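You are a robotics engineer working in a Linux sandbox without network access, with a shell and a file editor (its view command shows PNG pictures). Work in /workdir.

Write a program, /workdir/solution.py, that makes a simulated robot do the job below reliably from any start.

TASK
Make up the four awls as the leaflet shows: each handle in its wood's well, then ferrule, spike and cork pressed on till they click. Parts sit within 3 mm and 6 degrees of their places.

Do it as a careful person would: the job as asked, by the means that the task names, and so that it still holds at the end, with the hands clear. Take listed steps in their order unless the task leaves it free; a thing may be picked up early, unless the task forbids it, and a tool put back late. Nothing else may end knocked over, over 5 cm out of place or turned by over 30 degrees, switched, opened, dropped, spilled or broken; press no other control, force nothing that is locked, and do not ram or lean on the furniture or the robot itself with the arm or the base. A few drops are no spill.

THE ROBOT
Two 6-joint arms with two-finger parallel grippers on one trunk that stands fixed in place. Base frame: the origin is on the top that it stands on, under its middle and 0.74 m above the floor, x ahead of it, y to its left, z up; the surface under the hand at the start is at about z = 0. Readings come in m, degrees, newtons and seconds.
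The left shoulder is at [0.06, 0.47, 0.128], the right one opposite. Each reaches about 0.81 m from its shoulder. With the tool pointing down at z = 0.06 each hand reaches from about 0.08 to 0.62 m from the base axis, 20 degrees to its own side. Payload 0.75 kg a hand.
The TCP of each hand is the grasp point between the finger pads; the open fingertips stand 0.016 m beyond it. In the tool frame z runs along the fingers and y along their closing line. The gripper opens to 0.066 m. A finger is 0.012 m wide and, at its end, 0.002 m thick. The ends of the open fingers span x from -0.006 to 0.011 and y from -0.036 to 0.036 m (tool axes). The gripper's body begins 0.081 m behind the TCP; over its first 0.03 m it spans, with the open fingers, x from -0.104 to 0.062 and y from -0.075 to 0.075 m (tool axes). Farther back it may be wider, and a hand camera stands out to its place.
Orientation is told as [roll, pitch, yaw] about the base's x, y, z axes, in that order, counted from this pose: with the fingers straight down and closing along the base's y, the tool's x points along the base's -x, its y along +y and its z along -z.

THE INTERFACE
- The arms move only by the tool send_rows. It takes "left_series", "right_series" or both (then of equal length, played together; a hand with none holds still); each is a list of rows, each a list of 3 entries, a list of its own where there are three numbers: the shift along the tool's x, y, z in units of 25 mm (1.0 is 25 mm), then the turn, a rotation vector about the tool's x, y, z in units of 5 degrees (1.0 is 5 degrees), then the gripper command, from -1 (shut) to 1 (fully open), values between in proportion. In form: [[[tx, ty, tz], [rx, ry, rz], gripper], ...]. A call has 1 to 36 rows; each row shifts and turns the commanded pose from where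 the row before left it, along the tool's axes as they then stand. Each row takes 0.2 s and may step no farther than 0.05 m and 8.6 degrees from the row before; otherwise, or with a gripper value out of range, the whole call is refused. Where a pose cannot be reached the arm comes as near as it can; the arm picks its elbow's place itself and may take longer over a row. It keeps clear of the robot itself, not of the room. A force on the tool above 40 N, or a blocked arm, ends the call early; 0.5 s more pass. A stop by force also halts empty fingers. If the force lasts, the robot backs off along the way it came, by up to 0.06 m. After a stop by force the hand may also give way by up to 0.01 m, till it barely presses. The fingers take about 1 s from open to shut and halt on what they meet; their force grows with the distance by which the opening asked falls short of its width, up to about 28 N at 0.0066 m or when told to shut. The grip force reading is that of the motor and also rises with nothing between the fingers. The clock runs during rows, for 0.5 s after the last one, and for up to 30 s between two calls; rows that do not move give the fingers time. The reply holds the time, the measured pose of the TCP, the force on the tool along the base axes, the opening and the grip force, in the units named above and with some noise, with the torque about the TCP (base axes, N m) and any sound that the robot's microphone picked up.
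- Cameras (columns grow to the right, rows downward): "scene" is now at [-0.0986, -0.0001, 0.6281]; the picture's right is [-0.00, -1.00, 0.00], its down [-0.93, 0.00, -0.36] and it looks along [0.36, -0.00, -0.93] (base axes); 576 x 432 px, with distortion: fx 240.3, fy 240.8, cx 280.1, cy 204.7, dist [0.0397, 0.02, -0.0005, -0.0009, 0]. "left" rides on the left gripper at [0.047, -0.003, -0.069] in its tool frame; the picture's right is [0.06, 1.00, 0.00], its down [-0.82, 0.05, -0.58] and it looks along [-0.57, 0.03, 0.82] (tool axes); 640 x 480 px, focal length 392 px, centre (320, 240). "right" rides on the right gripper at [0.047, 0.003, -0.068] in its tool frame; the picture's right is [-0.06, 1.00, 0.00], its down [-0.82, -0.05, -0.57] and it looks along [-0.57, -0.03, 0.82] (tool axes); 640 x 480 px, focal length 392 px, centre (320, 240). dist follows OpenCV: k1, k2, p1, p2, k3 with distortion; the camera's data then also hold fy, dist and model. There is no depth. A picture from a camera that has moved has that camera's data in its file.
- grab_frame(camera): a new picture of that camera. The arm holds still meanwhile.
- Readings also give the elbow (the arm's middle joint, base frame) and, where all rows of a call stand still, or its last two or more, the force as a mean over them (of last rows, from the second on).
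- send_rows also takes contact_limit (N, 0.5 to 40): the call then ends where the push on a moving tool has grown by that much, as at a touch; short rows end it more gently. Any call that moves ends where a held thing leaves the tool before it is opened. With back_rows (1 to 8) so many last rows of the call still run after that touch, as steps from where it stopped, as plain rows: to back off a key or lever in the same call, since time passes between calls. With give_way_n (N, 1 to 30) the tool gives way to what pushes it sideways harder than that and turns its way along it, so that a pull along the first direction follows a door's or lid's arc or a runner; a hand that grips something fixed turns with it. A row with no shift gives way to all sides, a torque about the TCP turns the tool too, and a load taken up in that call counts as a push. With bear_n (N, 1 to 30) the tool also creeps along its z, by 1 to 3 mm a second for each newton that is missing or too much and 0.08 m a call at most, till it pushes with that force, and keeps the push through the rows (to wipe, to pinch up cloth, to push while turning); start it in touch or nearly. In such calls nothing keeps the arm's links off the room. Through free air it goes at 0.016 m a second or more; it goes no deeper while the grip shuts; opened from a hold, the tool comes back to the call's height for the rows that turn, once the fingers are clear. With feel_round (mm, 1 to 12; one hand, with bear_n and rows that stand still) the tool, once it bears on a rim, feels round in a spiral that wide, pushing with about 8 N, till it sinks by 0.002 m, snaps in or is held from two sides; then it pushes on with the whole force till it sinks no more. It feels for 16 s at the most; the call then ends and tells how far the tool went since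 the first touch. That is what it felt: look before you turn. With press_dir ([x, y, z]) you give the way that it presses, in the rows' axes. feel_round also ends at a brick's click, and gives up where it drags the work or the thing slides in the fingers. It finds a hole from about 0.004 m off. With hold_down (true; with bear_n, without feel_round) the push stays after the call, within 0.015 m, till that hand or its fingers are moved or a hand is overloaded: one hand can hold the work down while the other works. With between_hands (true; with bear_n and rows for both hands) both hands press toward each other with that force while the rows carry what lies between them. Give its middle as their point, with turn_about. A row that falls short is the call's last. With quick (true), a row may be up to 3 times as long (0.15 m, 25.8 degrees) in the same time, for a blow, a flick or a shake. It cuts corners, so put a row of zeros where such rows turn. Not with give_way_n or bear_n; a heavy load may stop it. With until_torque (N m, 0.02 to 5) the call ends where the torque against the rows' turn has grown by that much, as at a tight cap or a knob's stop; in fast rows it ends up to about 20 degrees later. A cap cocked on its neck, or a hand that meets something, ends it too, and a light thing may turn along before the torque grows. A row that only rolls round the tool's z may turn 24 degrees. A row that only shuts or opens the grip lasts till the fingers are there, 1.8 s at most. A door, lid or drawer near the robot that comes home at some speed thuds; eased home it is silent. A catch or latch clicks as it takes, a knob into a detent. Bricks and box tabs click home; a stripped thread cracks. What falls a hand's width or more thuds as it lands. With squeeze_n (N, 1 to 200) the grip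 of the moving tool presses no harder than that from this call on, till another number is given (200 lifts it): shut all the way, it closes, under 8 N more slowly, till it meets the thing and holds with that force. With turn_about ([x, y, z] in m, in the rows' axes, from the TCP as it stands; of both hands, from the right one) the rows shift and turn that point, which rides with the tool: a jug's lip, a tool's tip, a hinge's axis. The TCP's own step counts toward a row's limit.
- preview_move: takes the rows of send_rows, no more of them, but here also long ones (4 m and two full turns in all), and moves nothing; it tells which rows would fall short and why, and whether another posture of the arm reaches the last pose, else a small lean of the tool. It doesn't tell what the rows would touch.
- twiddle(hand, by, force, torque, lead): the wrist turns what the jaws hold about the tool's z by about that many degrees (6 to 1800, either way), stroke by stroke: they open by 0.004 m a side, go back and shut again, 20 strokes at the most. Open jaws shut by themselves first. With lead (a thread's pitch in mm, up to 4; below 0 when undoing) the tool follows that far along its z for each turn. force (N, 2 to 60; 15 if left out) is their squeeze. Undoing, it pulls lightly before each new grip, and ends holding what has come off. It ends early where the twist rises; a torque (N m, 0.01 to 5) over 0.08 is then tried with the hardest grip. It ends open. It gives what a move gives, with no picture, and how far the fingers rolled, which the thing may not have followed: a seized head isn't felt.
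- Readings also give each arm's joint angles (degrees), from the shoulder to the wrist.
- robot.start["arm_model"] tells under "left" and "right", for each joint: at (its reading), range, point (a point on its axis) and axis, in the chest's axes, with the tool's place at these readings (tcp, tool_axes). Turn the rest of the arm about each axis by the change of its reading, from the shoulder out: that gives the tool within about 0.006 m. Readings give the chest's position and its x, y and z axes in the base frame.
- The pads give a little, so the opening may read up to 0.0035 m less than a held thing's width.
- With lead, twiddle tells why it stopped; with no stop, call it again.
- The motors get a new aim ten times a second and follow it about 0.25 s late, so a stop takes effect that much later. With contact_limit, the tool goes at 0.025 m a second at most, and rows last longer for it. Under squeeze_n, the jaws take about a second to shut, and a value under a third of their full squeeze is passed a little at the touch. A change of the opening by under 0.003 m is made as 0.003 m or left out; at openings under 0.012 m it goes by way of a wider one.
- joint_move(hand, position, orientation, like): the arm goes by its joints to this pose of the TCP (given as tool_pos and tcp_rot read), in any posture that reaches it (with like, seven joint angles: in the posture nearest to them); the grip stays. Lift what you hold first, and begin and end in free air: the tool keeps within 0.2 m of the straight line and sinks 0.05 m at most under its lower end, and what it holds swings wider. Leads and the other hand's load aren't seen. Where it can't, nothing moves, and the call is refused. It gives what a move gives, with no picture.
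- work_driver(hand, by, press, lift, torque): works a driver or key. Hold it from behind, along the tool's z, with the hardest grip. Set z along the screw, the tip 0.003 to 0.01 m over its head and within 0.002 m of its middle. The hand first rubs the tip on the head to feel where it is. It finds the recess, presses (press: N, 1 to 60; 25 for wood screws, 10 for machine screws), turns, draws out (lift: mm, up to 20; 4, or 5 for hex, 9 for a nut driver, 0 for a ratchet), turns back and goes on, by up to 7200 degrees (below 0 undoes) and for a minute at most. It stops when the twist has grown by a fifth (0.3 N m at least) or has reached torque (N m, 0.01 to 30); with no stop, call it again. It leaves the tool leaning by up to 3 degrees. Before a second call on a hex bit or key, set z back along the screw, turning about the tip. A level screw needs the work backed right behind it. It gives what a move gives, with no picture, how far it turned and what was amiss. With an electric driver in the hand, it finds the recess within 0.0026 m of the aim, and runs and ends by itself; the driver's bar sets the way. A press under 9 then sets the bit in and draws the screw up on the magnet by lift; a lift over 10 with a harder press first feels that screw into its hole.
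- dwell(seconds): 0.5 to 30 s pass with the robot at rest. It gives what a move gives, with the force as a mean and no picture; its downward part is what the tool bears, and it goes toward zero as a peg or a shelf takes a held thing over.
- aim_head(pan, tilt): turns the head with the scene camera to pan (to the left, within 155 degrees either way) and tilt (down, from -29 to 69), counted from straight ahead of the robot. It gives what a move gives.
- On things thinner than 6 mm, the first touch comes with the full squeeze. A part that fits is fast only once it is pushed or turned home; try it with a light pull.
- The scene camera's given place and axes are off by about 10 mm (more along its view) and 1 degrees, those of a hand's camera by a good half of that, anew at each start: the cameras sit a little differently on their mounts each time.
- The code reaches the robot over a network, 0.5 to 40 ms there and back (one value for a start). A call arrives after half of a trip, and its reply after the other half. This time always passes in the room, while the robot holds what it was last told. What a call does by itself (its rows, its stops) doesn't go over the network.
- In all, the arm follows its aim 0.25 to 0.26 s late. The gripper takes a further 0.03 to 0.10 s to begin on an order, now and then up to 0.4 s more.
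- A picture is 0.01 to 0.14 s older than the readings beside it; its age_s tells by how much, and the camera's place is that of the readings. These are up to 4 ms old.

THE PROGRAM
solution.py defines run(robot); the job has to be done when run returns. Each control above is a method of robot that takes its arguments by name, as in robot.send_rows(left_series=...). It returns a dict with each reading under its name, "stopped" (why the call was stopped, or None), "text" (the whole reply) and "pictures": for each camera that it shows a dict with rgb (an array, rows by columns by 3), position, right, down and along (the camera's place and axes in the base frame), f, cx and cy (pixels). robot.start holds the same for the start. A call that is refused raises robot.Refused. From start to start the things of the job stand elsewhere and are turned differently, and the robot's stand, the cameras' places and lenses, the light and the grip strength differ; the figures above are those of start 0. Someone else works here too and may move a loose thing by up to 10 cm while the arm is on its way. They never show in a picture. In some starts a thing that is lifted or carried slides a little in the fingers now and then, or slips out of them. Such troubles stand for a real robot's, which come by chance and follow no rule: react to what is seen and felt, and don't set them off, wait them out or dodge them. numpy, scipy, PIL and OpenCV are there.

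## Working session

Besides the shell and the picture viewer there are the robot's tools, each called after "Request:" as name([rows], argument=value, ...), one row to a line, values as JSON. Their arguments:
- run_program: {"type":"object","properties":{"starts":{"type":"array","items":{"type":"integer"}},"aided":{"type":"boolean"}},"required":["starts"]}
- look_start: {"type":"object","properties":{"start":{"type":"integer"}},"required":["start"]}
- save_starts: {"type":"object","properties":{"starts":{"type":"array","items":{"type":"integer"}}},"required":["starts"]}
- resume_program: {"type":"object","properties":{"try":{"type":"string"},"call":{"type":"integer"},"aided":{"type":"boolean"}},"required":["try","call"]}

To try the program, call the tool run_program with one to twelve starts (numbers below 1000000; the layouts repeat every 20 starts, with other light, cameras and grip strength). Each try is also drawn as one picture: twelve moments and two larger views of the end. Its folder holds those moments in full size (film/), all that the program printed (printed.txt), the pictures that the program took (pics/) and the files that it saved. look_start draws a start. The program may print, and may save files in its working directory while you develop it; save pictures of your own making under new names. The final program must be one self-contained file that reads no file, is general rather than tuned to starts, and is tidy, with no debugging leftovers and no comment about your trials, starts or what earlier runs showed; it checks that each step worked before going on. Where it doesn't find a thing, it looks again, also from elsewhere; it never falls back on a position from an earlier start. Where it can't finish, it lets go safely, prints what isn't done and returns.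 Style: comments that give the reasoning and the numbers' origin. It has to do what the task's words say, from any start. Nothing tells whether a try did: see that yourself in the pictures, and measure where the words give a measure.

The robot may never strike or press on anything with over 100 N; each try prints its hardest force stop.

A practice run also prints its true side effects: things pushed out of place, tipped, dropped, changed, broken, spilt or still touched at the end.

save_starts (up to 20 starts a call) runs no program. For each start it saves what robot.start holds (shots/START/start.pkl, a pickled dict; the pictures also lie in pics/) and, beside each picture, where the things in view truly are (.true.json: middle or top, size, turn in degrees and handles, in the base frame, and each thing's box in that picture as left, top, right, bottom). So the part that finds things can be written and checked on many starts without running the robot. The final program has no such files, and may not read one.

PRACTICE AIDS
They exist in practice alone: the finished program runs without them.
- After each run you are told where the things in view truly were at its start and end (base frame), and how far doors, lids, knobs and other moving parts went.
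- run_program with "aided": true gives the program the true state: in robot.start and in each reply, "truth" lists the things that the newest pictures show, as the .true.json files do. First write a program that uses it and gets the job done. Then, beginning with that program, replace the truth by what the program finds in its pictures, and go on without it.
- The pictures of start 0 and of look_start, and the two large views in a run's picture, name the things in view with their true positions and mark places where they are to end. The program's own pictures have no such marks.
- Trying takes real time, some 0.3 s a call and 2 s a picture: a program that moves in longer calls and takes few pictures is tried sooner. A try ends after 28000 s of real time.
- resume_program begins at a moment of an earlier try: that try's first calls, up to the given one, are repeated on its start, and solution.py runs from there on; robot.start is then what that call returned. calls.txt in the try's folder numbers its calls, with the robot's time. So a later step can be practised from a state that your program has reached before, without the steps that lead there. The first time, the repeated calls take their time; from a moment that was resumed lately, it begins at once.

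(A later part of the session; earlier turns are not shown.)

```bash
cd /workdir && cat src/d_*.py src/e_*.py
```

```text
# ---------------------------------------------------------------- calibration and arm motion

class Calibration:
    """A Kalman filter for what the readings get wrong. Per arm it holds an offset for each joint and
    a small twist of the tool, and then the place and turn of the rack, which is screwed down and so
    serves as the target in every picture that shows it."""

    # The hand is said to be 2 to 6 degrees off; most of that is in the wrist.
    ARM_DOUBT = np.r_[np.radians([1.2, 0.5, 0.6, 3, 2.5, 2.5]), [0.5 * MM] * 3, [0.35 * DEG] * 3]
    RACK_DOUBT = np.r_[0.02, 0.02, 0.2 * MM, 2 * DEG]
    # What constant offsets leave unexplained in a single posture.
    POSTURE_DOUBT = np.r_[[0.4 * MM] * 3, [0.12 * DEG] * 3]

    def __init__(self):
        self.x = np.r_[np.zeros(26), RACK_HEIGHT, 0]
        self.P = np.diag(np.r_[self.ARM_DOUBT, self.ARM_DOUBT, self.RACK_DOUBT] ** 2)
        self.rack = Body(RACK, np.eye(4))

    def place_rack(self, T):
        self.x[[24, 25, 27]] = *T[:2, 3], azimuth_of(T[:3, 0])
        self.rack.T = pose(self.x[24:27], about(Z, self.x[27]))

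    def fix_rack(self):
        """From here on the rack defines the frame, so that what has been found stays where it is."""
        self.P -= self.P[:, 24:] @ np.linalg.solve(self.P[24:, 24:], self.P[24:])

    def update(self, arm, picture, blockers):
        """Fits the rack in a hand's picture and corrects the hand's pose by it. Tells whether the rack was seen."""
        corrected = arm.hand.T if arm.corrected else None
        arm.correct(None)
        rack, hand = self.rack.T, arm.hand.T
        arm_to_rack = carry(rack[:3, 3] - hand[:3, 3])
        H = np.zeros((6, 28))
        H[:3, 24:27], H[5, 27] = np.eye(3), 1
        H[:, arm.slot] = -arm_to_rack @ np.c_[arm.chain.jacobian(arm.q + arm.errors[:6], hand[:3, 3]), np.kron(np.eye(2), hand[:3, :3])]
        S = H @ self.P @ H.T + arm_to_rack @ np.diag(self.POSTURE_DOUBT ** 2) @ arm_to_rack.T
        seen, reaches = Body(RACK, rack), (7, 5, 3, 2, 2)
        if np.sqrt(S.diagonal()[:3].max()) > 2 * MM:
            ray = unit(rack[:3, 3] - picture.eye)
            guesses = [nudged(rack, np.r_[ray * depth * MM, 0, 0, yaw * DEG]) for depth in (-15, 0, 15) for yaw in (-4, 0, 4)]
            seen.T, reaches = picture.search(seen, blockers, 70, guesses, blur=4)[1], (14, 10) + reaches
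        [quality], C = fit([(picture, seen)], [(seen, rack, np.linalg.inv(S))], blockers, reaches)
        if quality.share < 0.75 or quality.count < 60:
            arm.correct(corrected)
            return False
        if corrected is None:  # further pictures in the same posture would count the same error again
            K = self.P @ H.T @ np.linalg.inv(S)
            self.x += K @ twist_to(rack, seen.T)
            self.P -= K @ (S - C) @ K.T
            self.rack.T = pose(self.x[24:27], about(Z, self.x[27]))
        # What remains belongs to this posture: the hand takes it up until it next travels.
        arm.correct(self.rack.T @ inverse(seen.T) @ hand)
        return True


class Arm:
    """One arm. Angles (q) are as the motors read them; poses are where the hand truly is."""

    # The wrist keeps 22 degrees from its singularity. Beyond 76 degrees toward the other shoulder
    # the upper arm meets the trunk, and with the elbow bent by less than 26 the height is unsteady.
    LOW, HIGH = np.radians([[-75.5, -50, 26, -165, 22, -165], [100, 70, 148, 165, 120, 165]])
    # The joints are springs (N m per radian) that sag under the arm's weight (N at the elbow, the wrist and
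    # 0.1 m beyond it) and stick until the command leads them by an angle, plus a share of their sag.
    # These figures are a least-squares fit to small moves in many postures.
    STIFFNESS, WEIGHTS = np.array([43, 265, 227, 78, 37, 10.4]), (10.5, 4.3, 3.2)
    STICKING, SHARE = np.radians([0.095, 0.58, 0.42, 0.064, 0.106, 0.2]), np.array([0, 0.405, 0, 0.2, 0.2, 0])
    WIDEST = 0.066

    def __init__(self, robot, side, calibration):
        self.robot, self.side, self.calibration = robot, side, calibration
        self.outward = 1 if side == "left" else -1
        self.slot = slice(0, 12) if side == "left" else slice(12, 24)
        self.chain = Chain(robot.start["arm_model"][side], np.array(robot.start["chest position"]))
        self.hand, self.local, self.corrected, self.held = Body(None, np.eye(4)), np.eye(4), False, None
        self.grip, self.clicks, self.in_step, self.slides = 1.0, 0, False, 0
        self.take(robot.start)
        self.aim, self.sent = self.chain.forward(self.q), self.q
        self.mount = inverse(self.aim) @ camera_pose(robot.start["pictures"][side])
        self.camera = Body(None, self.mount, self.hand)

    # ---- where it is

    @property
    def errors(self):
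        return self.calibration.x[self.slot]

    @property
    def tool(self):
        return pose(self.errors[6:9], turn(self.errors[9:])) @ self.local

    def pose_at(self, q):
        return self.chain.forward(q + self.errors[:6]) @ self.tool

    def solve(self, T):
        return self.chain.solve(T @ inverse(self.tool)) - self.errors[:6]

    def spare(self, q):
        """How far the angles are inside their limits; below zero, they are outside."""
        q = q * [self.outward, 1, 1, 1, 1, 1]
        return np.minimum(q - self.LOW, self.HIGH - q)

    def correct(self, T):
        """Takes T as the hand's true pose in this posture; None goes back to the calibration."""
        self.local, self.corrected = np.eye(4), T is not None
        if self.corrected:
            self.local = inverse(self.pose_at(self.q)) @ T
        self.hand.T = self.pose_at(self.q)

    def take(self, reply):
        R = Rotation.from_euler("xyz", reply[self.side + "_tcp_rot"], degrees=True).as_matrix() @ attitude(0, 0)
        self.q = self.chain.solve(pose(reply[self.side + "_tool_pos"], R))
        self.opening = reply[self.side + "_opening"]
        self.clicks += "snap" in str(reply.get("heard"))
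        self.hand.T, self.hand.shape = self.pose_at(self.q), finger_shape(self.opening)

    def picture(self):
        reply = self.robot.grab_frame(camera=self.side)
        shot = reply["pictures"][self.side]
        self.clicks += "snap" in str(reply.get("heard"))
        self.q = self.chain.solve(camera_pose(shot) @ inverse(self.mount))  # the joints creep between calls
        self.hand.T = self.pose_at(self.q)
        return Picture(shot, self.camera)

    def find_fingers(self, picture):
        """Shifts the camera on its mount until the fingers are where the picture shows them."""
        fingers = Body(self.hand.shape, self.hand.T)
        self.camera.T = self.mount
        ray = unit(fingers.T[:3, 3] - picture.eye)
        seen = picture.search(fingers, [], 110, [shifted(fingers.T, ray * k * MM) for k in range(-30, 31, 2)], blur=3)[1]
        self.camera.world = self.hand.T @ inverse(seen) @ self.camera.world
        [quality], _ = fit([(picture, self.hand)], [(self.camera, self.hand.T @ self.mount, spread(6, 0.4))], [], (8, 5, 3, 2, 2))
        return quality.share > 0.8

    # ---- how it moves

    def send(self, commands, **options):
        """One row for each set of commanded angles. A stop or a row that falls short is a setback."""
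        for first in range(0, len(commands), 36):
            rows, aim = [], self.aim
            for T in self.chain.forward(np.array(commands[first:first + 36])):
                step = (twist_to(aim, T).reshape(2, 3) @ aim[:3, :3] / [[0.025], [5 * DEG]]).round(7)
                rows.append([*step.tolist(), self.grip])
                aim = T
            reply = self.robot.send_rows(**{self.side + "_series": rows}, **options)
            self.take(reply)
            if reply["stopped"] or "out of reach" in reply["text"]:
                self.aim, self.sent, self.in_step = self.chain.forward(self.q), self.q, False
                raise Setback(reply["stopped"] or "a pose was out of reach")
            self.aim = aim
        self.sent = commands[-1]

    def band(self, q):
        """The middle and half the width of the band of commands within which the joints stay at these angles."""
        frames, elbow, wrist = self.chain.frames(q)
        loads = zip(self.WEIGHTS, (elbow, wrist, wrist + 0.1 * frames[5][:, 2]), (2, 3, 6))
        sag = sum(weight * self.chain.jacobian(q, place)[2] * (np.arange(6) < bearers) for weight, place, bearers in loads) / self.STIFFNESS
        return q + sag, self.STICKING + self.SHARE * np.abs(sag)

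    def follow(self, path, fine=False):
        """Goes through these angles. Each joint's command keeps to the band's edge while the joint moves, and
        for two more rows as it lags. Then it returns to the middle, where the joint does not creep on."""
        path = np.array([self.q, *path] + [path[-1]] * 3)
        steps = np.diff(path, axis=0)
        moving = np.sign(steps) * (np.abs(steps) > 0.004 * DEG)
        way = moving.copy()
        for lag in (1, 2):
            way[lag:] = np.where(way[lag:], way[lag:], moving[:-lag])
        middle, half = np.swapaxes([self.band(q) for q in path[1:]], 0, 1)
        commands = middle + way * half
        if fine:  # the robot ignores steps of about a millimetre, unless the tool also turns a little
            commands[-3::-2, 5] -= 1 * DEG
        self.send(commands)

    def swing(self, corners):
        """Straight lines in joint space, in rows of at most 30 mm and 6 degrees, halting at each corner."""
        path = []
        for a, b in zip([self.q, *corners], corners):
            T = self.chain.forward(np.linspace(a, b, 21))
            steps = np.array([length(twist_to(A, B).reshape(2, 3)) for A, B in zip(T, T[1:])])
            rows = int(20 * (steps / [0.03, 6 * DEG]).max()) + 2
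            path += [*np.linspace(a, b, rows + 1)[1:], b]
        self.follow(path[:-1])

    def slide(self, goal, free=True, step=0.008):
        """A straight line to a pose, or by a shift."""
        begin = self.hand.T
        twist = np.r_[goal, 0, 0, 0] if np.ndim(goal) == 1 else twist_to(begin, goal)
        rows = int(max(length(twist[:3]) / step, length(twist[3:]) / (4 * DEG))) + 2
        path = self.solve(np.array([nudged(begin, twist * k / rows) for k in range(1, rows + 1)]))
        if self.spare(path[-1]).min() < min(-8 * DEG, self.spare(self.q).min() - 2 * DEG):
            raise Setback("a pose was beyond the joints' limits")
        before = self.q
        self.follow(path, fine=True)
        note('slid', twist_to(self.chain.forward(path[-1]), self.chain.forward(self.q)) * TW, (self.q - path[-1]) / DEG * 10, (path[-1] - before) / DEG) if free else 0  #D
        if free and np.abs(self.q - before)[1:3].min() > 0.3 * DEG:
            # A steady miss means that the robot's commanded pose is not quite the one kept here.
            self.slides += 1
            self.aim = shifted(self.aim, (self.chain.forward(self.q) - self.chain.forward(path[-1]))[:3, 3] / min(5, 1 + self.slides))

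    def trim(self, point, goal, beyond=0.0):
        """Takes a point that rides with the hand to a goal nearby, and on downward by beyond. The wrist's first two
        joints line it up, then the shoulder moves alone: these have little play, and friction holds the others."""
        J = self.chain.jacobian(self.q + self.errors[:6], point)[:3]
        wrist, shoulder = np.zeros((2, 6))
        shoulder[1], *wrist[3:5] = np.linalg.solve(J[:, [1, 3, 4]], goal - point)
        shoulder[1] -= beyond / J[2, 1]
        shares = np.linspace(0, 1, 3 + int(length(J @ shoulder) / 0.003))[:, None]
        self.follow([self.q + wrist / 2, self.q + wrist, *(self.q + wrist + shoulder * shares)], fine=True)

    def lift(self, point, height):
        """Raises or lowers a point that rides with the hand by the shoulder alone."""
        self.trim(point, point, -height)

    def press(self, point, force, depth):
        """Pushes down with a point that rides with the hand, 3 N more at each step, until there is a click,
        the force is reached or the hand has sunk by depth. Sideways drift is steered against. Returns how far it sank."""
        clicks, hold, grip = self.clicks, self.hand.T, apply(inverse(self.hand.T), point)
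        rock = np.r_[np.zeros(5), 1.5 * DEG]  # makes the robot take small steps, as in follow
        middle, half = self.band(self.q)
        self.sent = middle - half * np.sign(self.chain.jacobian(self.q, point)[2]) * [0, 1, 1, 0, 1, 0]
        for _ in range(round(force / 3)):
            now = apply(self.hand.T, grip)
            J = self.chain.jacobian(self.q + self.errors[:6], now)
            drift = (point - now) * [1, 1, 0]
            drift = np.r_[unit(drift) * max(0, length(drift) - 0.4 * MM), 0.5 * twist_to(self.hand.T, hold)[3:]]
            step = J[:3].T @ (-3 * UP) / self.STIFFNESS + 0.7 * np.linalg.solve(J, drift)
            self.send([self.sent + step / 2 + rock, self.sent + step, self.sent + step + rock, self.sent + step])
            note('press', 3 * (_ + 1), (apply(self.hand.T, grip) - point) / MM, self.robot.last[self.side + '_force'], self.opening, self.clicks > clicks)  #D
            sunk = point[2] - apply(self.hand.T, grip)[2]
            if self.clicks > clicks or sunk > depth:
                break
        self.send(np.linspace(self.sent, self.band(self.q)[0], 5)[1:])
        return sunk

    def set_opening(self, width, wait=True):
        self.grip = float(np.clip(2 * width / self.WIDEST - 1, -1, 1))
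        if wait:
            self.send([self.sent] * 3)

    def get_in_step(self):
        """Rows count from the commanded pose, which is not told; a joint move sets it to a known one."""
        self.sent = self.band(self.q)[0]
        self.aim = self.chain.forward(self.sent)
        angles = Rotation.from_matrix(self.aim[:3, :3] @ attitude(0, 0)).as_euler("xyz", degrees=True)
        self.take(self.robot.joint_move(hand=self.side, position=self.aim[:3, 3].tolist(), orientation=angles.tolist()))
        self.in_step, self.slides = True, 0


# ---------------------------------------------------------------- obstacles and paths

def edge_points(corners, pairs, spacing):
    return np.vstack([segment(corners[a], corners[b], int(length(corners[a] - corners[b]) / spacing) + 2, 0, 1)[0]
                      for a, b in pairs])


BOX_EDGES = [(a, a + bit) for bit in (1, 2, 4) for a in range(8) if not a & bit]
# The gripper's body, measured in one hand's pictures of the other: a bar that carries the fingers, and a block
# that stands out opposite the camera.
PALM = [Convex(box_corners(*ends) * MM) for ends in (((-35, -75, -151), (32, 75, -77)), ((-106, -25, -151), (0, 25, -88)))]
PALM_POINTS = np.unique(np.vstack([edge_points(box.corners, BOX_EDGES, 0.04) for box in PALM]).round(5), axis=0)
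# A finger as a wedge from its tip to the body; y counts from the pad.
FINGER = Convex(np.array([[x, y, z] for xs, ys, z in (((-3, 9), (0, 2), 16.4), ((-38, 31), (0, 40), -77))
                          for x in xs for y in ys]) * MM)
FINGER_POINTS = np.unique(edge_points(FINGER.corners, [(0, 4), (1, 5), (2, 6), (3, 7)], 0.012).round(5), axis=0)


class Room:
    """Everything that an arm can run into: solids (bodies made of convex pieces) and balls."""

    def __init__(self, arms, fixtures, parts):
        self.arms, self.fixtures, self.parts = arms, fixtures, parts

    @property
    def solids(self):
        return self.fixtures + [part for part in self.parts if not len(part.kind.balls)]

    @staticmethod
    def links(arm, q):
        """Balls along the forearm, at the wrist and round the camera: centres and radii."""
        _, elbow, wrist = arm.chain.frames(q + arm.errors[:6])
        centres = [elbow + (wrist - elbow) * k for k in np.linspace(0, 1, 7)]
        centres += [apply(arm.pose_at(q), p) for p in ([0, 0, -0.16], [0.052, 0, -0.078])]
        return np.stack(centres, -2), np.r_[np.full(8, 0.055), 0.02]

    def robot_balls(self, arm, other_arm=True):
        """The head's mast, the arms' bases and the other arm, as (x, y, z, radius)."""
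        balls = [[0, 0, 0.015, 0.055]] + [[-0.13 * z, 0, z, 0.048] for z in np.arange(0.05, 0.6, 0.04)]
        for other in self.arms:
            balls += [[*other.chain.shoulder[:2], z, radius] for z, radius in ((-0.03, 0.115), (0.05, 0.075), (0.12, 0.08))]
            if other is not arm and other_arm:
                balls += [*np.column_stack(self.links(other, other.q)), [*apply(other.hand.T, [-0.02, 0, -0.08]), 0.14]]
        return np.array(balls)

    def outer_points(self, arm, T, opening, load):
        """Balls on the fingers, the palm (which counts as 3 mm larger) and the load: centres and radii."""
        fingers = np.vstack([(FINGER_POINTS + [0, opening / 2, 0]) * [1, side, 1] for side in (1, -1)])
        own = np.vstack([np.c_[fingers, np.zeros(len(fingers))], np.c_[PALM_POINTS, np.full(len(PALM_POINTS), 3 * MM)], load])
        return apply(T, own[:, :3]), own[:, 3]

    def clearance(self, arm, q, opening, skip=(), landing=False):
        """The least distance between the arm, at each of these angles, and anything but skip. A landing is
        planned ahead: the other arm will have made way, and fingers and load may near the table."""
        T = arm.pose_at(q)
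        balls = np.vstack([self.robot_balls(arm, not landing)]
                          + [part.balls(part.world) for part in self.parts if part not in skip and part is not arm.held])
        load = arm.held.balls(arm.held.T) if arm.held and not landing else np.zeros((0, 4))
        own, links = self.outer_points(arm, T, opening, load), self.links(arm, q)
        points, radii = np.concatenate([own[0], links[0]], 1), np.r_[own[1], links[1]]
        gaps = [(points[..., 2] - radii)[:, 2 * len(FINGER_POINTS) if landing else 0:]]
        # Only what comes near the box round all the points can matter.
        lo, hi = points.min(0).min(0), points.max(0).max(0)
        balls = balls[length(np.clip(balls[:, :3], lo, hi) - balls[:, :3]) < balls[:, 3] + 0.11]
        for body in self.solids:
            for solid in body.shape.solids if body not in skip else []:
                planes = solid.planes @ inverse(body.world)
                if (box_corners(lo, hi) @ planes[:, :3].T + planes[:, 3]).min(0).max() < 0.11:
                    gaps.append((planes[:, :3] @ points.reshape(-1, 3).T + planes[:, 3:]).max(0).reshape(len(q), -1) - radii)
        rounded = slice(len(own[1]) - len(load), None)
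        between = cdist(points[:, rounded].reshape(-1, 3), balls[:, :3]).reshape(*points[:, rounded].shape[:2], len(balls)) - balls[:, 3]
        local = apply(inverse(T), balls[:, :3])
        local[..., 1] = np.abs(local[..., 1])
        gaps += [between.min(2, initial=1) - radii[rounded], FINGER.distance(local - [0, opening / 2, 0]) - balls[:, 3]]
        gaps += [box.distance(local) - balls[:, 3] - 3 * MM for box in PALM]
        return np.min([gap.min(1, initial=1) for gap in gaps], axis=0)

    def route(self, arm, goal):
        """Corners of a path to the goal angles. Swinging the shoulder back lifts the hand nearly straight
        up and is possible in any posture, so paths rise that way, cross over and come down again."""
        def raised(q, angle):
            return q - np.array([0, min(angle * DEG, q[1] - arm.LOW[1]), 0, 0, 0, 0])

        def tightness(corners):
            """By how much the path falls short of 25 mm clearance, and of a height at which it passes over
            any loose thing (0.1 m at most) that has not been seen; near its ends, less will do."""
            q = np.vstack([np.linspace(a, b, int(np.abs(b - a).max() / (1.5 * DEG)) + 2) for a, b in zip(corners, corners[1:])])
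            T, gap = arm.pose_at(q), self.clearance(arm, q, arm.opening)
            points, radii = self.outer_points(arm, T, arm.opening, arm.held.balls(arm.held.T) if arm.held else np.zeros((0, 4)))
            height, tcp = (points[..., 2] - radii).min(1), T[:, :3, 3]
            wanted = np.min([gap[end] + 0.15 * length(tcp - tcp[end]) for end in (0, -1)], axis=0)
            lofty = np.min([height[end] + length((tcp - tcp[end])[:, :2]) for end in (0, -1)], axis=0)
            return max((np.minimum(wanted, 0.025) - gap).max(), (np.minimum(lofty, 0.11) - height).max() / 2)

        rises = sorted(((a, b) for a in (0, 6, 13, 22, 34) for b in (0, 6, 13, 22, 34)), key=sum)
        routes = [[raised(arm.q, a), raised(goal, b)] for a, b in rises]
        drawn_in = [np.r_[q[0], np.radians([-25, 110]), (arm.q[3:] + goal[3:]) / 2] for q in (arm.q, goal)]
        routes += [[raised(arm.q, a), *drawn_in, raised(goal, b)] for a, b in rises if a and b]
        best = None
        for corners in routes:
            corners = [arm.q] + [b for a, b in zip([arm.q, *corners], [*corners, goal]) if np.abs(b - a).max() > 1e-6]
            short = tightness(corners) if len(corners) > 1 else 0
            if best is None or short < best[0] - 1 * MM:
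                best = short, corners[1:]
            if short < 2 * MM:
                break
        if best[0] > 12 * MM:
            raise Setback("there was no free path")
        return best[1]

    def travel(self, arm, goal):
        """Takes the hand to a pose by a free path, after the other arm has made way."""
        for other in self.arms:
            if other is not arm and np.abs(other.q - self.home(other)).max() > 8 * DEG:
                self.park(other)
        arm.correct(None)
        arm.swing(self.route(arm, arm.solve(goal)) or [arm.q])

    @staticmethod
    def home(arm):
        """Drawn in before its own shoulder, clear of the other arm's work and of the head's view."""
        return arm.chain.solve(pose(arm.chain.shoulder + [0.2, 0, 0.14], attitude(0, 0)))

    def park(self, arm):
        arm.correct(None)
        arm.swing(self.route(arm, self.home(arm)) or [arm.q])
        if not arm.in_step:
            arm.get_in_step()
```

```bash
cd /workdir && cat src/f_*.py
```

```text
# ---------------------------------------------------------------- finding things

class Kind:
    """What a sort of thing is like. Measures are given in mm along its axis, from its foot.

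    colour: the middle and half the range of what Backdrop measures on it. areas: the least and the
    most that it covers in a view (square mm). balls: (station, radius) of balls that cover it.
    lying: the height of its foot's middle and the slope of its axis (degrees) when on its side.
    station, width: where it is gripped, and the opening that is read there. entry, home: the height
    over the handle's foot at which its foot meets the awl (or the well), and at which it is seated."""

    def __init__(self, name, shape, colour, areas, balls=(), lying=None, station=0, width=0, entry=0, home=0):
        self.name, self.shape, self.colour, self.areas, self.lying = name, shape, np.array(colour), areas, lying
        self.balls = np.array([[0, 0, s, r] for s, r in balls]).reshape(-1, 4) * MM
        self.station, self.width, self.entry, self.home = np.array([station, width, entry, home]) * MM
        self.middle = np.vstack(shape.pieces).mean(0)
        self.opening = self.width + 0.014  # on the way to it and from it

    def fits(self, opening):
        """Whether shut fingers that read this opening can have it between them."""
        return abs(opening - self.width) < min(2.5 * MM, self.width / 2)

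    def on_side(self, place, azimuth):
        """Lying on the table with its middle over a place and its top toward the azimuth."""
        R = about(Z, azimuth) @ about(Y, (90 - self.lying[1]) * DEG)
        return pose([*(place - R @ self.middle)[:2], self.lying[0] * MM], R)

    def rests(self, picture, pixel):
        """The ways in which it can rest on the table with its middle at a pixel: first those in
        which it is laid out, then those in which it may end after a fall."""
        place = picture.on_level(pixel, self.middle[2]) * [1, 1, 0]
        if self is HOLDER:
            return [[pose(place, about(Z, a)) for a in np.radians(np.arange(-90, 90, 8))]]
        azimuths = np.radians(np.arange(0, 360 if self is HANDLES else 180, 4 if self is SPIKES else 18))
        lying = [self.on_side(picture.on_level(pixel, self.lying[0] * MM), a) for a in azimuths]
        return [lying] if self is SPIKES else [lying, [pose(place)]] if self is CORKS else [[pose(place)], lying]


HANDLES = Kind("handle", HANDLE, [(0, 0.5, 0), (0.8, 0.4, 0.5)], (500, 9000),
               [(12, 18.5), (28, 18.5), (44, 14.5), (60, 13), (74, 9)], (17, -4), 75, 11.5, 22.2, 0)
FERRULES = Kind("ferrule", FERRULE, [(-0.15, 0.33, -0.4), (0.37, 0.08, 0.24)], (50, 900), [(7, 10.5)], (8.4, 0), 9, 15.8, 80, 66)
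SPIKES = Kind("spike", SPIKE, [(0, 0.2, 0), (1, 0.2, 0.2)], (100, 900), [(s, 4) for s in range(2, 92, 8)], (2.5, 0), 40, 3.7, 80, 56)
CORKS = Kind("cork", CORK, [(0.54, 0.34, -0.24), (0.26, 0.08, 0.08)], (120, 1300), [(6, 10.5), (18, 10)], (8.7, -2), 16, 14.6, 148, 133)
STEPS = (HANDLES, FERRULES, SPIKES, CORKS)  # in the leaflet's order
HOLDER = Kind("spike block", BLOCK, [(0.55, 0.38, -0.28), (0.3, 0.12, 0.12)], (4500, 20000))
WOODS = {"BLACKWOOD": (-0.7, 0.21, -0.02), "BOXWOOD": (0.54, 0.37, -0.57), "PADAUK": (0.25, 0.9, -0.2), "PURPLEHEART": (-0.22, 0.63, 0.37)}
TABLE_LO, TABLE_HI = np.array([-0.1, -0.5]), np.array([0.68, 0.56])  # the part of the table that the arms reach


class Part(Body):
    """A thing of the job. Its parent is the hand that holds it, or the block or handle that it sits in."""

    def __init__(self, kind, T, parent=None):
        super().__init__(kind.shape, T, parent)
        self.kind, self.wood, self.seated, self.clicked = kind, None, False, False
        self.range = 0  # how far off the camera was that placed it; a poor view counts as farther
        self.presses = 0  # how often it has been pressed with the full force
        self.doubts = 0  # how many pictures in a row have not shown it where it should be

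    @property
    def middle(self):
        return apply(self.world, self.kind.middle)

    @property
    def upright(self):
        return self.world[2, 2] > np.cos(20 * DEG)

    def balls(self, T):
        return np.c_[apply(T, self.kind.balls[:, :3]), self.kind.balls[:, 3]]

    def attach(self, parent):
        T, self.parent = self.world, parent
        self.world = T

    def settle(self):
        """Puts it exactly on the table, standing or lying."""
        if self.upright:
            self.T = pose(self.middle * [1, 1, 0], about(Z, azimuth_of(self.T[:3, 0])))
        else:
            self.T = self.kind.on_side(self.middle, azimuth_of(self.T[:3, 2]))

    def fit_on_table(self, picture, blockers):
        """Lays its outline on the picture's edges; lying, it is tried both ways round."""
        guesses, results = [self.T], []
        if not self.upright and self.kind in (CORKS, SPIKES):
            guesses.append(self.kind.on_side(self.middle, azimuth_of(-self.T[:3, 2])))
        for self.T in guesses:
            doubt = spread([4, 4, 0.6], [0.5, 0.5, 10])
            if not self.upright:
                doubt = spread([4, 4, 0.6], [5, 5 if self.kind is HANDLES else 1.5, 12], about(Z, azimuth_of(self.T[:3, 2])))
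            scale = picture.f * MM / length(self.middle - picture.eye)  # pixels per mm
            reaches = (10,) * (self.kind is HOLDER) + (max(4, 2 * scale), 3, 2, 2)
            results.append((fit([(picture, self)], [(self, self.T, doubt)], blockers, reaches)[0][0], self.T))
        quality, self.T = max(results, key=lambda result: result[0].closeness)
        self.settle()
        return quality


class Backdrop:
    """Sorts a picture's pixels into bare table, known bodies, and what stands out from the table."""

    def __init__(self, picture, bodies, balls):
        self.picture = picture
        grid = np.stack(np.meshgrid(*[np.arange(1.5, n, 4) for n in picture.size]), -1)
        spots = picture.on_level(grid.reshape(-1, 2), 0)
        rays = unit(picture.rays(grid.reshape(-1, 2)))
        free = (rays[:, 2] < -0.35) & ((spots[:, :2] > TABLE_LO) & (spots[:, :2] < TABLE_HI)).all(1)
        for *centre, radius in balls:
            free &= length(np.cross(rays, centre - picture.eye)) > radius
        for body in bodies:
            free[free] = ~body.hides(picture.eye, spots[free])
        free = cv2.erode(free.reshape(grid.shape[:2]).astype(np.uint8), np.ones((3, 3), np.uint8))
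        self.free = cv2.resize(free, tuple(picture.size), interpolation=cv2.INTER_NEAREST)
        # Brightness of red, and red and blue against green, as logarithms: shadows leave the last two alone.
        shade = np.log(cv2.GaussianBlur(picture.rgb, (0, 0), 0.8) + 10)
        colour = shade[..., [0, 0, 2]] - shade[..., 1:2] * np.float32([0, 1, 1])
        self.colour = colour - (np.median(colour[self.free > 0][::7], 0) if self.free.any() else 0)
        dark = np.clip(-self.colour[..., 0] - 0.4, 0, 0.3) / 4  # blackwood has little colour
        self.thing = np.clip((length(self.colour[..., 1:]) + dark - 0.06) / 0.14, 0, 1).astype(np.float32)

    def window(self, shape, T, margin):
        pixels, depth = self.picture.project(apply(T, np.vstack(shape.pieces)))
        corner = np.floor(pixels.min(0)).astype(int) - margin
        return corner, np.ceil(pixels.max(0)).astype(int) + margin - corner

    def crop(self, image, corner, size):
        return cv2.warpAffine(image, np.c_[np.eye(2), -corner], tuple(size), flags=cv2.INTER_NEAREST)

    def match(self, shape, T, reach):
        """Slides the silhouette over the picture. The score is how much it covers of things, less how
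        much there is of them in a rim around it. Returns the best score and the pose for it."""
        corner, size = self.window(shape, T, 6)
        inside = self.picture.silhouette(shape, T, corner, size)
        rim = cv2.dilate(inside, np.ones((11, 11), np.uint8)) - cv2.dilate(inside, np.ones((3, 3), np.uint8))
        free = self.crop(self.free, corner - reach, size + 2 * reach).astype(np.float32)
        thing = self.crop(self.thing, corner - reach, size + 2 * reach) * free
        (inner, seen), (outer, rim_seen) = [[cv2.matchTemplate(image, mask.astype(np.float32), cv2.TM_CCORR) / mask.sum()
                                             for image in (thing, free)] for mask in (inside, rim)]
        score = inner / np.maximum(seen, 0.75) - outer / np.maximum(rim_seen, 0.3) - 0.1 * (1 - seen)
        _, best, _, at = cv2.minMaxLoc(score)
        middle = apply(T, np.vstack(shape.pieces).mean(0))
        return best, shifted(T, self.picture.on_level(self.picture.project(middle)[0] + at - reach, middle[2]) - middle)

    def within(self, body):
        """The share of the body that is in view, how much of that stands out, and its colour."""
        corner, size = self.window(body.shape, body.world, 2)
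        if size.max() > 2000:
            return 0, 0, np.zeros(3)
        inside = self.picture.silhouette(body.shape, body.world, corner, size) > 0
        seen = inside & (self.crop(self.free, corner, size) > 0)
        if not seen.any():
            return 0, 0, np.zeros(3)
        return seen.sum() / inside.sum(), self.crop(self.thing, corner, size)[seen].mean(), np.median(self.crop(self.colour, corner, size)[seen], 0)

    def explain(self, body):
        mask = self.picture.silhouette(body.shape, body.world, np.zeros(2), self.picture.size)
        self.free[cv2.dilate(mask, np.ones((5, 5), np.uint8)) > 0] = 0

    def blobs(self):
        """Middles, half sizes (pixels) and areas (square mm, across the line of sight) of what stands out."""
        mask = cv2.morphologyEx(((self.thing > 0.7) & (self.free > 0)).astype(np.uint8), cv2.MORPH_OPEN, np.ones((3, 3), np.uint8))
        _, _, stats, middles = cv2.connectedComponentsWithStats(mask)
        for box, middle in zip(stats[1:], middles[1:]):
            place = self.picture.on_level(middle, 0.01)
            area = box[4] * (self.picture.project(place)[1] / self.picture.f / MM) ** 2
            if area > 50 and self.in_range(place if area < 1000 else self.picture.on_level(middle, 0.035), self.picture.eye):
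                yield middle, box[2:4] // 2, area

    @staticmethod
    def in_range(places, eye):
        """Small parts are told apart up to 0.45 m away, and looking down by 35 degrees or more."""
        return length(places - eye) < min(0.45, eye[2] / np.sin(35 * DEG))

    def recognise(self, kind, guesses, reach, blockers):
        """Tries these poses for a thing. Returns a merit and the thing, if silhouette, colour and edges
        agree. The mat's own pale flecks score up to 0.7 as small parts."""
        score, T = max((self.match(kind.shape, T, reach) for T in guesses), key=lambda result: result[0])
        part = Part(kind, T)
        seen, _, colour = self.within(part)
        if seen < 0.65 or score < (0.68 if kind in (FERRULES, CORKS) else 0.55) + (1 - seen) / 2:
            return 0, None
        if (np.abs(colour - kind.colour[0]) > 1.8 * kind.colour[1]).any():
            return 0, None
        quality = part.fit_on_table(self.picture, blockers)
        if kind is HANDLES:  # light changes the brightness more than the hue
            misfit, part.wood = min((length((colour - WOODS[wood]) * [0.5, 1, 1]), wood) for wood in WOODS)
            if misfit > 0.3:
                return 0, None
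        part.range = length(part.middle - self.picture.eye) + 1 - seen
        part.dbg = (score, seen, colour, quality)  #D
        least = 0.9 if kind is HOLDER else 0.6  # slid along its length, the block still has 0.8 of its edges right
        return (score + quality.closeness, part) if quality.share > least and score + quality.share > 1.45 else (0, None)

    def discover(self, kinds, blockers, keen):
        """The things that explain the blobs. The largest go first, since they may touch smaller ones.
        A keen look also allows for things that have fallen over."""
        found, tried = [], []
        while len(tried) < 30:
            fresh = [blob for blob in self.blobs() if all(length(blob[0] - other) > 2 for other in tried)]
            if not fresh:
                break
            pixel, half, area = max(fresh, key=lambda blob: blob[2])
            tried.append(pixel)
            best, thing = 0, None
            for kind in kinds:
                if kind.areas[0] < area < kind.areas[1] and (thing is None or thing.kind is CORKS):
                    for fallen, guesses in enumerate(kind.rests(self.picture, pixel)):
                        if not fallen or (keen and best < 1.6):
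                            merit, part = self.recognise(kind, guesses, 4 + half // 2, blockers + found)
                            if merit - 0.25 * fallen > max(best, 1.1):
                                best, thing = merit - 0.25 * fallen, part
                                part.range += 0.3 * fallen
            if thing:
                found.append(thing)
                self.explain(thing)
        return found


def lettering(word, size):
    ink = cv2.putText(np.zeros((120, 900), np.uint8), word, (10, 90), cv2.FONT_HERSHEY_SIMPLEX, 3, 255, 12)
    x, y, width, height = cv2.boundingRect(ink)
    return cv2.resize(ink[y:y + height, x:x + width].astype(np.float32), size, interpolation=cv2.INTER_AREA)


def read_labels(picture, rack, blockers):
    """For each well, how like each wood's name its label is; zeros where the label is not in clear view."""
    likeness = np.zeros((4, 4))
    x, y = np.meshgrid(*[np.arange(half - 0.8 * MM, 0.8 * MM - half, -0.25 * MM) for half in LABEL_HALF], indexing="ij")
    for k, well in enumerate(WELLS):
        points = apply(rack.T, well + np.c_[x.ravel() + LABEL_AT[0], y.ravel(), 0 * x.ravel()])
        pixels, depth = picture.project(points)
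        if picture.inside(pixels).all() and depth.max() < 0.36 and not any(b.hides(picture.eye, points[::7]).any() for b in blockers):
            grey = picture.sample(pixels.reshape(*x.shape, 2)).mean(2)
            ink = np.clip(1 - grey / np.percentile(grey, 85), 0, 1)
            columns, rows = (np.flatnonzero(inked >= 0.4 * inked.max()) for inked in (ink.max(0), ink.mean(1)))
            ink = cv2.GaussianBlur(ink[rows[0]:rows[-1] + 1, columns[0]:columns[-1] + 1], (0, 0), 1)
            for j, word in enumerate(WOODS):
                model = cv2.GaussianBlur(lettering(word, ink.shape[::-1]), (0, 0), 2)
                likeness[k, j] = cv2.matchTemplate(ink, model, cv2.TM_CCOEFF_NORMED)[0, 0]
    return likeness


def find_rack(picture):
    """The rack and the leaflet behind it, roughly, from the head's picture: the rack is the bar of pale
    wood that best fills a box of its size. Returns None if there is none."""
    cell = 2 * MM
    x, y = np.meshgrid(np.arange(0.6, 0.05, -cell), np.arange(0.45, -0.45, -cell), indexing="ij")
    shade = np.log(picture.sample(picture.project(np.stack([x, y, 0 * x + RACK_HEIGHT], -1))[0]) + 8)
    red, green, _ = np.moveaxis(shade - np.median(shade, (0, 1)), -1, 0)
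    wood = np.clip((red - green) / 0.4, 0, 1) * np.clip(red / 0.6, 0, 1)
    down, across = (np.mgrid[:185, :185] - 92) * cell
    results = []
    for yaw in np.radians(np.arange(-20, 21, 2)):
        beyond = np.maximum(np.abs(across * np.cos(yaw) - down * np.sin(yaw)) - 0.145, np.abs(across * np.sin(yaw) + down * np.cos(yaw)) - 0.04)
        inside, rim = beyond < 0, (beyond >= 0) & (beyond < 0.02)
        _, score, _, (u, v) = cv2.minMaxLoc(cv2.filter2D(wood, -1, inside / inside.sum() - rim / rim.sum()))
        results.append((score, pose([x[v, u], y[v, u], RACK_HEIGHT], about(Z, yaw))))
    score, T = max(results, key=lambda result: result[0])
    rack = Body(RACK, T)
    rack.T = picture.search(rack, [], 10, [T @ pose([0.012, 0, 0], about(Z, a * DEG)) for a in (-2, 0, 2)], blur=1.2)[1]
    leaflet = Body(LEAFLET, pose([0.16, 0, -RACK_HEIGHT]), rack)
    sure, leaflet.world = picture.search(leaflet, [], 50, [leaflet.world @ pose(R=about(Z, a * DEG)) for a in range(-8, 9, 2)], blur=2)
    for body in (rack, leaflet):
        level = body.world.copy()
        level[2, 3] = RACK_HEIGHT if body is rack else 0
        fit([(picture, body)], [(body, level, spread([20, 20, 0.1], [0.1, 0.1, 3]))], [], (6, 4, 3, 2, 2) if body is leaflet else (3, 2, 2))
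    return (rack.T, leaflet.T) if score > 0.3 and sure > 0.5 else None
```

```bash
cd /workdir && cat src/g_*.py
```

```text
# ---------------------------------------------------------------- what is on the table

def grid(*axes):
    return np.stack(np.meshgrid(*axes, indexing="ij"), -1).reshape(-1, len(axes))


class Bench:
    """What is known of the table, and the looking that keeps it up to date."""

    def __init__(self, robot):
        self.robot, self.calibration, self.parts = robot, Calibration(), []
        self.arms = [Arm(robot, side, self.calibration) for side in ("left", "right")]
        self.rack = self.calibration.rack
        self.leaflet = Body(LEAFLET, np.eye(4), self.rack)
        self.room = Room(self.arms, [], self.parts)
        self.woods = []  # as the wells' labels name them
        self.last_place = {}  # for each kind, where one was last missed
        self.spike_dropped = False
        # The block and what stands in it, for as long as its place is not known.
        self.block = Part(HOLDER, np.eye(4))
        self.stock = [self.block] + [Part(SPIKES, pose(hole), self.block) for hole in BLOCK_HOLES]

    def of_kind(self, kind):
        return [part for part in self.parts if part.kind is kind]

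    def loose(self):
        """The parts that stand or lie on the table."""
        return [part for part in self.parts if part.parent is None and part is not self.block]

    def wanting(self, kind):
        """The awls whose next part is of this kind."""
        return [handle for handle in self.of_kind(HANDLES)
                if handle.seated and sum(part.clicked for part in self.riders(handle)) == STEPS.index(kind) - 1]

    def riders(self, body):
        """The parts that are this body or ride on it."""
        return [part for part in self.parts if part.rides_on(body)]

    def company(self, base):
        """The awl that a part is put on, with all that is on it: the fingers have to come close to those."""
        return self.riders(base) if getattr(base, "kind", None) is HANDLES else []

    def blockers(self, arm):
        return [arm.hand] + self.room.fixtures + self.parts

    def socket(self, handle):
        """The pose, on the rack, of a handle that stands in its wood's well."""
        return pose(WELLS[self.woods.index(handle.wood)] - UP * HANDLES.entry)

    def forget(self, part):
        self.last_place[part.kind] = part.middle
        note('forget', part.kind.name, part.middle / MM)  #D
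        if part is self.block:
            self.stock = self.riders(part)
        self.spike_dropped |= part.kind is SPIKES
        for rider in self.riders(part):
            self.parts.remove(rider)

    # ---- getting to know the robot and the rack

    def draw_back(self):
        """Straight back toward the shoulders is safe whatever stands ahead."""
        for arm in self.arms:
            arm.slide(arm.chain.shoulder + 0.24 * heading(arm.q[0]) + 0.15 * UP - arm.hand.T[:3, 3], free=False, step=0.03)
            arm.get_in_step()

    def prepare(self):
        """Finds the rack and the leaflet, calibrates the arms and reads the labels."""
        for arm in self.arms:
            self.room.park(arm)
        for pan, tilt in ((0, 60), (0, 68), (15, 55), (-15, 55), (0, 45)):
            self.robot.aim_head(pan=pan, tilt=tilt)
            shot = self.robot.grab_frame(camera="scene")["pictures"]["scene"]
            found = find_rack(Picture(shot, Body(None, camera_pose(shot))))
            if found:
                break
        else:
            raise Setback("the rack and the leaflet were not found")
        self.calibration.place_rack(found[0])
        self.leaflet.T = found[1]
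        self.room.fixtures = [self.rack, self.leaflet, Body(WALLS, pose(found[1][:3, 3] * [1, 0, 1]), self.rack)]
        likeness = sum(self.calibrate(arm) for arm in self.arms)
        orders = sorted((likeness[range(4), order].sum(), order) for order in permutations(range(4)))
        if orders[-1][0] - orders[-2][0] < 0.5:
            raise Setback("the labels could not be read")
        self.woods = [list(WOODS)[k] for k in orders[-1][1]]
        self.calibration.fix_rack()
        note('woods', self.woods, 'rack', self.calibration.x[24:] * [1e3, 1e3, 1e3, 57.3], 'leaflet', self.leaflet.T[:3, 3] / MM)  #D

    def calibrate(self, arm):
        """Finds the fingers in the hand's camera, then views the rack from postures as unlike each other
        as can be. Returns what the labels look like in those views."""
        for azimuth, lean in ((0, 0), (-30, -20), (-60, 0), (20, -20)):
            self.room.travel(arm, pose(arm.chain.shoulder + [0.2, 0, 0.14], attitude(arm.outward * azimuth * DEG, lean * DEG)))
            if arm.find_fingers(arm.picture()):
                break
        else:
            raise Setback("the fingers were not found in the hand's picture")
        azimuth, lean, distance, along = grid(np.arange(-110, 31, 14), np.arange(-30, 41, 10), (0.22, 0.26, 0.3, 0.34), (0, 0.05, 0.1)).T
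        R = attitude(arm.outward * azimuth * DEG, lean * DEG)
        sight = R @ unit(arm.camera.T[:3, 2] - 0.25 * arm.camera.T[:3, 1])  # passes clear of the fingertips
        target = apply(self.rack.T, np.outer(arm.outward * along, [0, 1, 0]) - [0.01, 0, 0])
        T = pose(target - sight * distance[:, None] - R @ arm.camera.T[:3, 3], R)
        q = arm.solve(T)
        usable = (arm.spare(q).min(1) > 3 * DEG) & (T[:, 2, 3] > 0.16) & (sight[:, 2] < -0.5)
        usable[usable] = self.room.clearance(arm, q[usable], arm.WIDEST, landing=True) > 0.05
        novelty, likeness, seen = np.minimum(1, 1.2 - np.abs(lean) / 60), np.zeros((4, 4)), 0
        for _ in range(14):
            k = np.where(usable, novelty - 3 * distance - along, -np.inf).argmax()
            novelty = np.minimum(novelty if seen else 1, length(q - q[k]))
            usable[k] = False
            self.room.travel(arm, T[k])
            picture = arm.picture()
            before = arm.hand.T  #D
            if self.calibration.update(arm, picture, [arm.hand]):
                likeness += read_labels(picture, self.rack, [arm.hand])
                seen += 1
            note('cal', arm.side, seen, azimuth[k], lean[k], distance[k], twist_to(before, arm.hand.T) * TW)  #D
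            if seen == 7:
                break
        if seen < 3:
            raise Setback("the rack was not found in the hand's pictures")
        return likeness

    # ---- looking

    def look(self, arm):
        """A picture from where the hand is. If it shows the rack, that corrects the hand's pose."""
        picture = arm.picture()
        before = arm.hand.T  #D
        ok = self.calibration.update(arm, picture, self.blockers(arm))
        note('look', arm.side, ok, twist_to(before, arm.hand.T) * TW)  #D
        return picture

    def refit(self, body, picture, arm, expected, doubt, slack=0.0, reaches=(6, 4, 3, 2, 2), least=25):
        """Fits a body together with the parts that ride on it, if need be after sliding it by up to slack. A poor fit
        leaves it where it was. Returns the share of its outline that was found, or None if too little is in view."""
        kept, blockers = body.T, self.blockers(arm)
        views = [(picture, part) for part in [body] + [part for part in self.parts if part.parent is body]]
        quality = fit(views, [(body, expected, doubt)], blockers, reaches)[0][0]
        if slack and quality.share < 0.9 and len(picture.outline(body, blockers)[0]) > 3 * least:
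            first, body.T = body.T, kept
            body.world = picture.search(body, blockers, slack * picture.f / length(body.middle - picture.eye), blur=2)[1]
            again = fit(views, [(body, expected, doubt)], blockers, reaches)[0][0]
            note('  slid', body.kind.name, quality.share, again.share)  #D
            quality, body.T = (again, body.T) if again.closeness > quality.closeness + 0.05 else (quality, first)
        share = quality.share if quality.count >= least * quality.share > 0 else None
        if share is None or share < 0.55:
            body.T = kept
        return share

    def notice(self, arm, picture, keen):
        """Brings the loose things up to date with a picture."""
        self.refit(self.leaflet, picture, arm, self.leaflet.world, spread([3, 4, 0.01], [0.01, 0.01, 0.5]), 0, (12, 6, 3, 2), 40)
        loose = [part for part in self.parts if part.parent is None]
        # A block that is out of place is left to be found anew.
        shown = [block for block in self.of_kind(HOLDER) if (self.see_block(arm, picture, block) or 1) > 0.82]
        known = [arm.hand] + self.room.fixtures + [part for part in self.parts if part.parent or part in shown]
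        backdrop = Backdrop(picture, known, self.room.robot_balls(arm))
        for part in loose:
            seen, stands_out, _ = backdrop.within(part)
            if seen > 0.5 and stands_out < 0.25 and backdrop.in_range(part.middle, picture.eye):
                self.forget(part)
        kinds = (HOLDER, HANDLES, CORKS, FERRULES) + (SPIKES,) * self.spike_dropped
        for part in backdrop.discover(kinds, known, keen):
            self.enter(part)
            if part.kind is HOLDER:
                self.see_block(arm, picture, self.block)

    def enter(self, new):
        """Adds a thing that was seen, or takes it for a known one. A nearer view counts for more."""
        if new.kind is HOLDER:  # it looks the same either way round
            self.block.T = new.T @ pose(R=about(Z, np.pi * (self.block.T[:3, 0] @ new.T[:3, 0] < 0)))
            self.parts += self.stock
            self.stock = []
            for part in self.loose():  # a corner of it can pass for a cork
                if BLOCK.solids[0].distance(apply(inverse(new.T), part.middle)) < 4 * MM:
                    self.parts.remove(part)
            note('block', new.middle / MM, azimuth_of(self.block.T[:3, 0]) / DEG, np.r_[new.dbg[0], new.dbg[1], new.dbg[3]])  #D
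            return
        for old in self.loose():
            apart = length(old.middle - new.middle)
            same = old.kind is new.kind and old.wood == new.wood and (old.wood or apart < 0.014)
            if same or (apart < 0.014 and new.range > old.range):
                if same and (new.range < old.range + 0.08 or apart > 0.014):
                    old.T, old.range = new.T, new.range
                return
            if apart < 0.014:
                self.forget(old)
        self.parts.append(new)
        note('new', new.kind.name, new.wood, new.middle / MM, new.upright, np.r_[new.dbg[0], new.dbg[1], new.dbg[3]])  #D

    def see_block(self, arm, picture, block):
        scale = picture.f * MM / length(block.middle - picture.eye)  # pixels per mm
        share = self.refit(block, picture, arm, block.T, spread([3, 3, 0.5], [0.2, 0.2, 2]), 0.04, (max(6, 4 * scale), 6, 4, 3, 2, 2), 20)
        block.settle()
        return share

    def see_awl(self, arm, picture, handle):
        """A handle has about a millimetre of play in its well."""
        socket = self.rack.T @ self.socket(handle)
        return self.refit(handle, picture, arm, pose(socket[:3, 3], rotation_onto(handle.world[:3, 2], UP) @ handle.world[:3, :3]),
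                          spread([0.8, 0.8, 0.3], [1, 1, 5]), 4 * MM, (8, 5, 3, 2, 2))

    def see_base(self, arm, picture, base):
        return self.see_block(arm, picture, base) if base.kind is HOLDER else self.see_awl(arm, picture, base)

    def see(self, arm, part, far):
        """Looks at a part that the hand is coming for, and from afar also at what is around it."""
        picture = self.look(arm)
        if far:
            self.notice(arm, picture, keen=True)
        if part not in self.parts:
            raise Setback(f"the {part.kind.name} was gone")
        if part.parent is None:
            blockers = self.blockers(arm)
            if far:
                part.T = picture.search(part, blockers, 6 * MM * picture.f / length(part.middle - picture.eye))[1]
            share, part.range = part.fit_on_table(picture, blockers).share, 0.2
        elif part.kind is HANDLES:
            share = self.see_awl(arm, picture, part)
        else:
            base = self.see_base(arm, picture, part.parent)
            share = self.refit(part, picture, arm, part.world, spread([0.5, 0.5, 0.7], [1, 1, 1]), 4 * MM)
            note('base', base, 'part', share, (part.T[:3, 3]) / MM, part.T[:2, 2] / DEG)  #D
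            if not far and share is not None:  # it was there a moment ago
                share = max(share, base or 0)
        note('see', part.kind.name, share)  #D
        part.doubts = part.doubts + 1 if share is not None and share < 0.5 else 0
        # A part that sits in something hardly gets away, so it takes more views to give it up.
        if part.doubts > (2 if part.parent else 0):
            self.forget(part)
        if part.doubts:
            raise Setback(f"the {part.kind.name} was not seen")

    def see_held(self, arm, picture):
        """Fits the part between the fingers. It can only shift between the pads and turn about their
        closing line; if it is not where it was, it is sought further down and turned."""
        part, axes = arm.held, arm.hand.T[:3, :3]
        pad = apply(arm.hand.T, PAD)
        before = part.world  #D

        def refit(shift, tilt):
            return self.refit(part, picture, arm, part.world, spread([shift, 0.4, shift], [0.6, tilt, 0.6], axes, pad - part.world[:3, 3]))

        kept, share = part.T, refit(0.8, 1.5)
        if share is not None and share < 0.7:
            first, part.T = part.T, kept
            guesses = [pose(pad - UP * sunk * MM, turn(axes[:, 1] * angle * DEG)) @ pose(-pad) @ part.world
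                       for sunk in range(-3, 13, 3) for angle in range(-24, 25, 4)]
            part.world = picture.search(part, self.blockers(arm), 12, guesses, blur=2)[1]
            again = refit(2, 4) or 0
            note('held searched', share, again)  #D
            if again < share + 0.1:
                part.T = first
            share = max(share, again)
        note('held', share, twist_to(before, part.world) * TW)  #D
        return share

    def search(self, enough, near=None, most=45):
        """Takes one view after another, each showing most of what has been seen least, until enough()."""
        if enough():
            return True
        cells = np.pad(grid(np.arange(-0.06, 0.63, 0.015), np.arange(-0.48, 0.54, 0.015)), ((0, 0), (0, 1)), constant_values=0.008)
        weights = np.exp(-(length(cells - self.rack.T[:3, 3]) / 0.45) ** 2)
        if near is not None:
            weights = 0.05 * weights + np.exp(-(length((cells - near)[:, :2]) / 0.12) ** 2)
        views = [view for arm in self.arms for view in self.views(arm, cells)]
        shows = np.array([seen for _, _, seen in views], float)
        for count in range(most):
            effort = np.array([np.abs(arm.solve(T) - arm.q).max() for arm, T, _ in views])
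            k = (shows @ weights / (2.5 + effort)).argmax()
            arm, T, seen = views[k]
            weights[seen] *= 0.04
            shows[k] = 0
            arm.set_opening(arm.WIDEST, wait=False)
            self.room.travel(arm, T)
            self.notice(arm, self.look(arm), keen=near is not None or count >= 10)
            if enough():
                return True
        return False

    def views(self, arm, cells):
        """Poses from which a hand can look down on the table, and the cells that each shows."""
        radius, bearing, swing, lean = grid((0.2, 0.3, 0.4, 0.5), np.arange(-72, 5, 15), np.arange(-120, 121, 40), (-25, 0)).T
        bearing = arm.outward * bearing * DEG
        T = pose(arm.chain.shoulder * [1, 1, 0] + radius[:, None] * heading(bearing) + 0.22 * UP, attitude(bearing + swing * DEG, lean * DEG))
        T = T[arm.spare(arm.solve(T)).min(1) > 0]
        T = T[self.room.clearance(arm, arm.solve(T), arm.WIDEST, landing=True) > 0.04]
        fingers, bases = finger_shape(0.05), self.room.robot_balls(arm, False)
        for hand in T:
            camera = hand @ arm.camera.T
            local = apply(inverse(camera), cells)
            seen = (np.abs(local[:, :2]) < local[:, 2:] * [0.72, 0.52]).all(1) & Backdrop.in_range(cells, camera[:3, 3])
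            seen &= (length(cells[:, None] - bases[:, :3]) > bases[:, 3]).all(1)
            # Against a wall of its own colour a cork does not show: the table has to be what lies behind it.
            behind = camera[:3, 3] + (cells + 0.015 * UP - camera[:3, 3]) * camera[2, 3] / (camera[2, 3] - 0.023)
            for body, places in product([Body(fingers, hand)] + self.room.solids, (cells, behind)):
                seen[seen] = ~body.hides(camera[:3, 3], places[seen])
            yield arm, hand, seen
```

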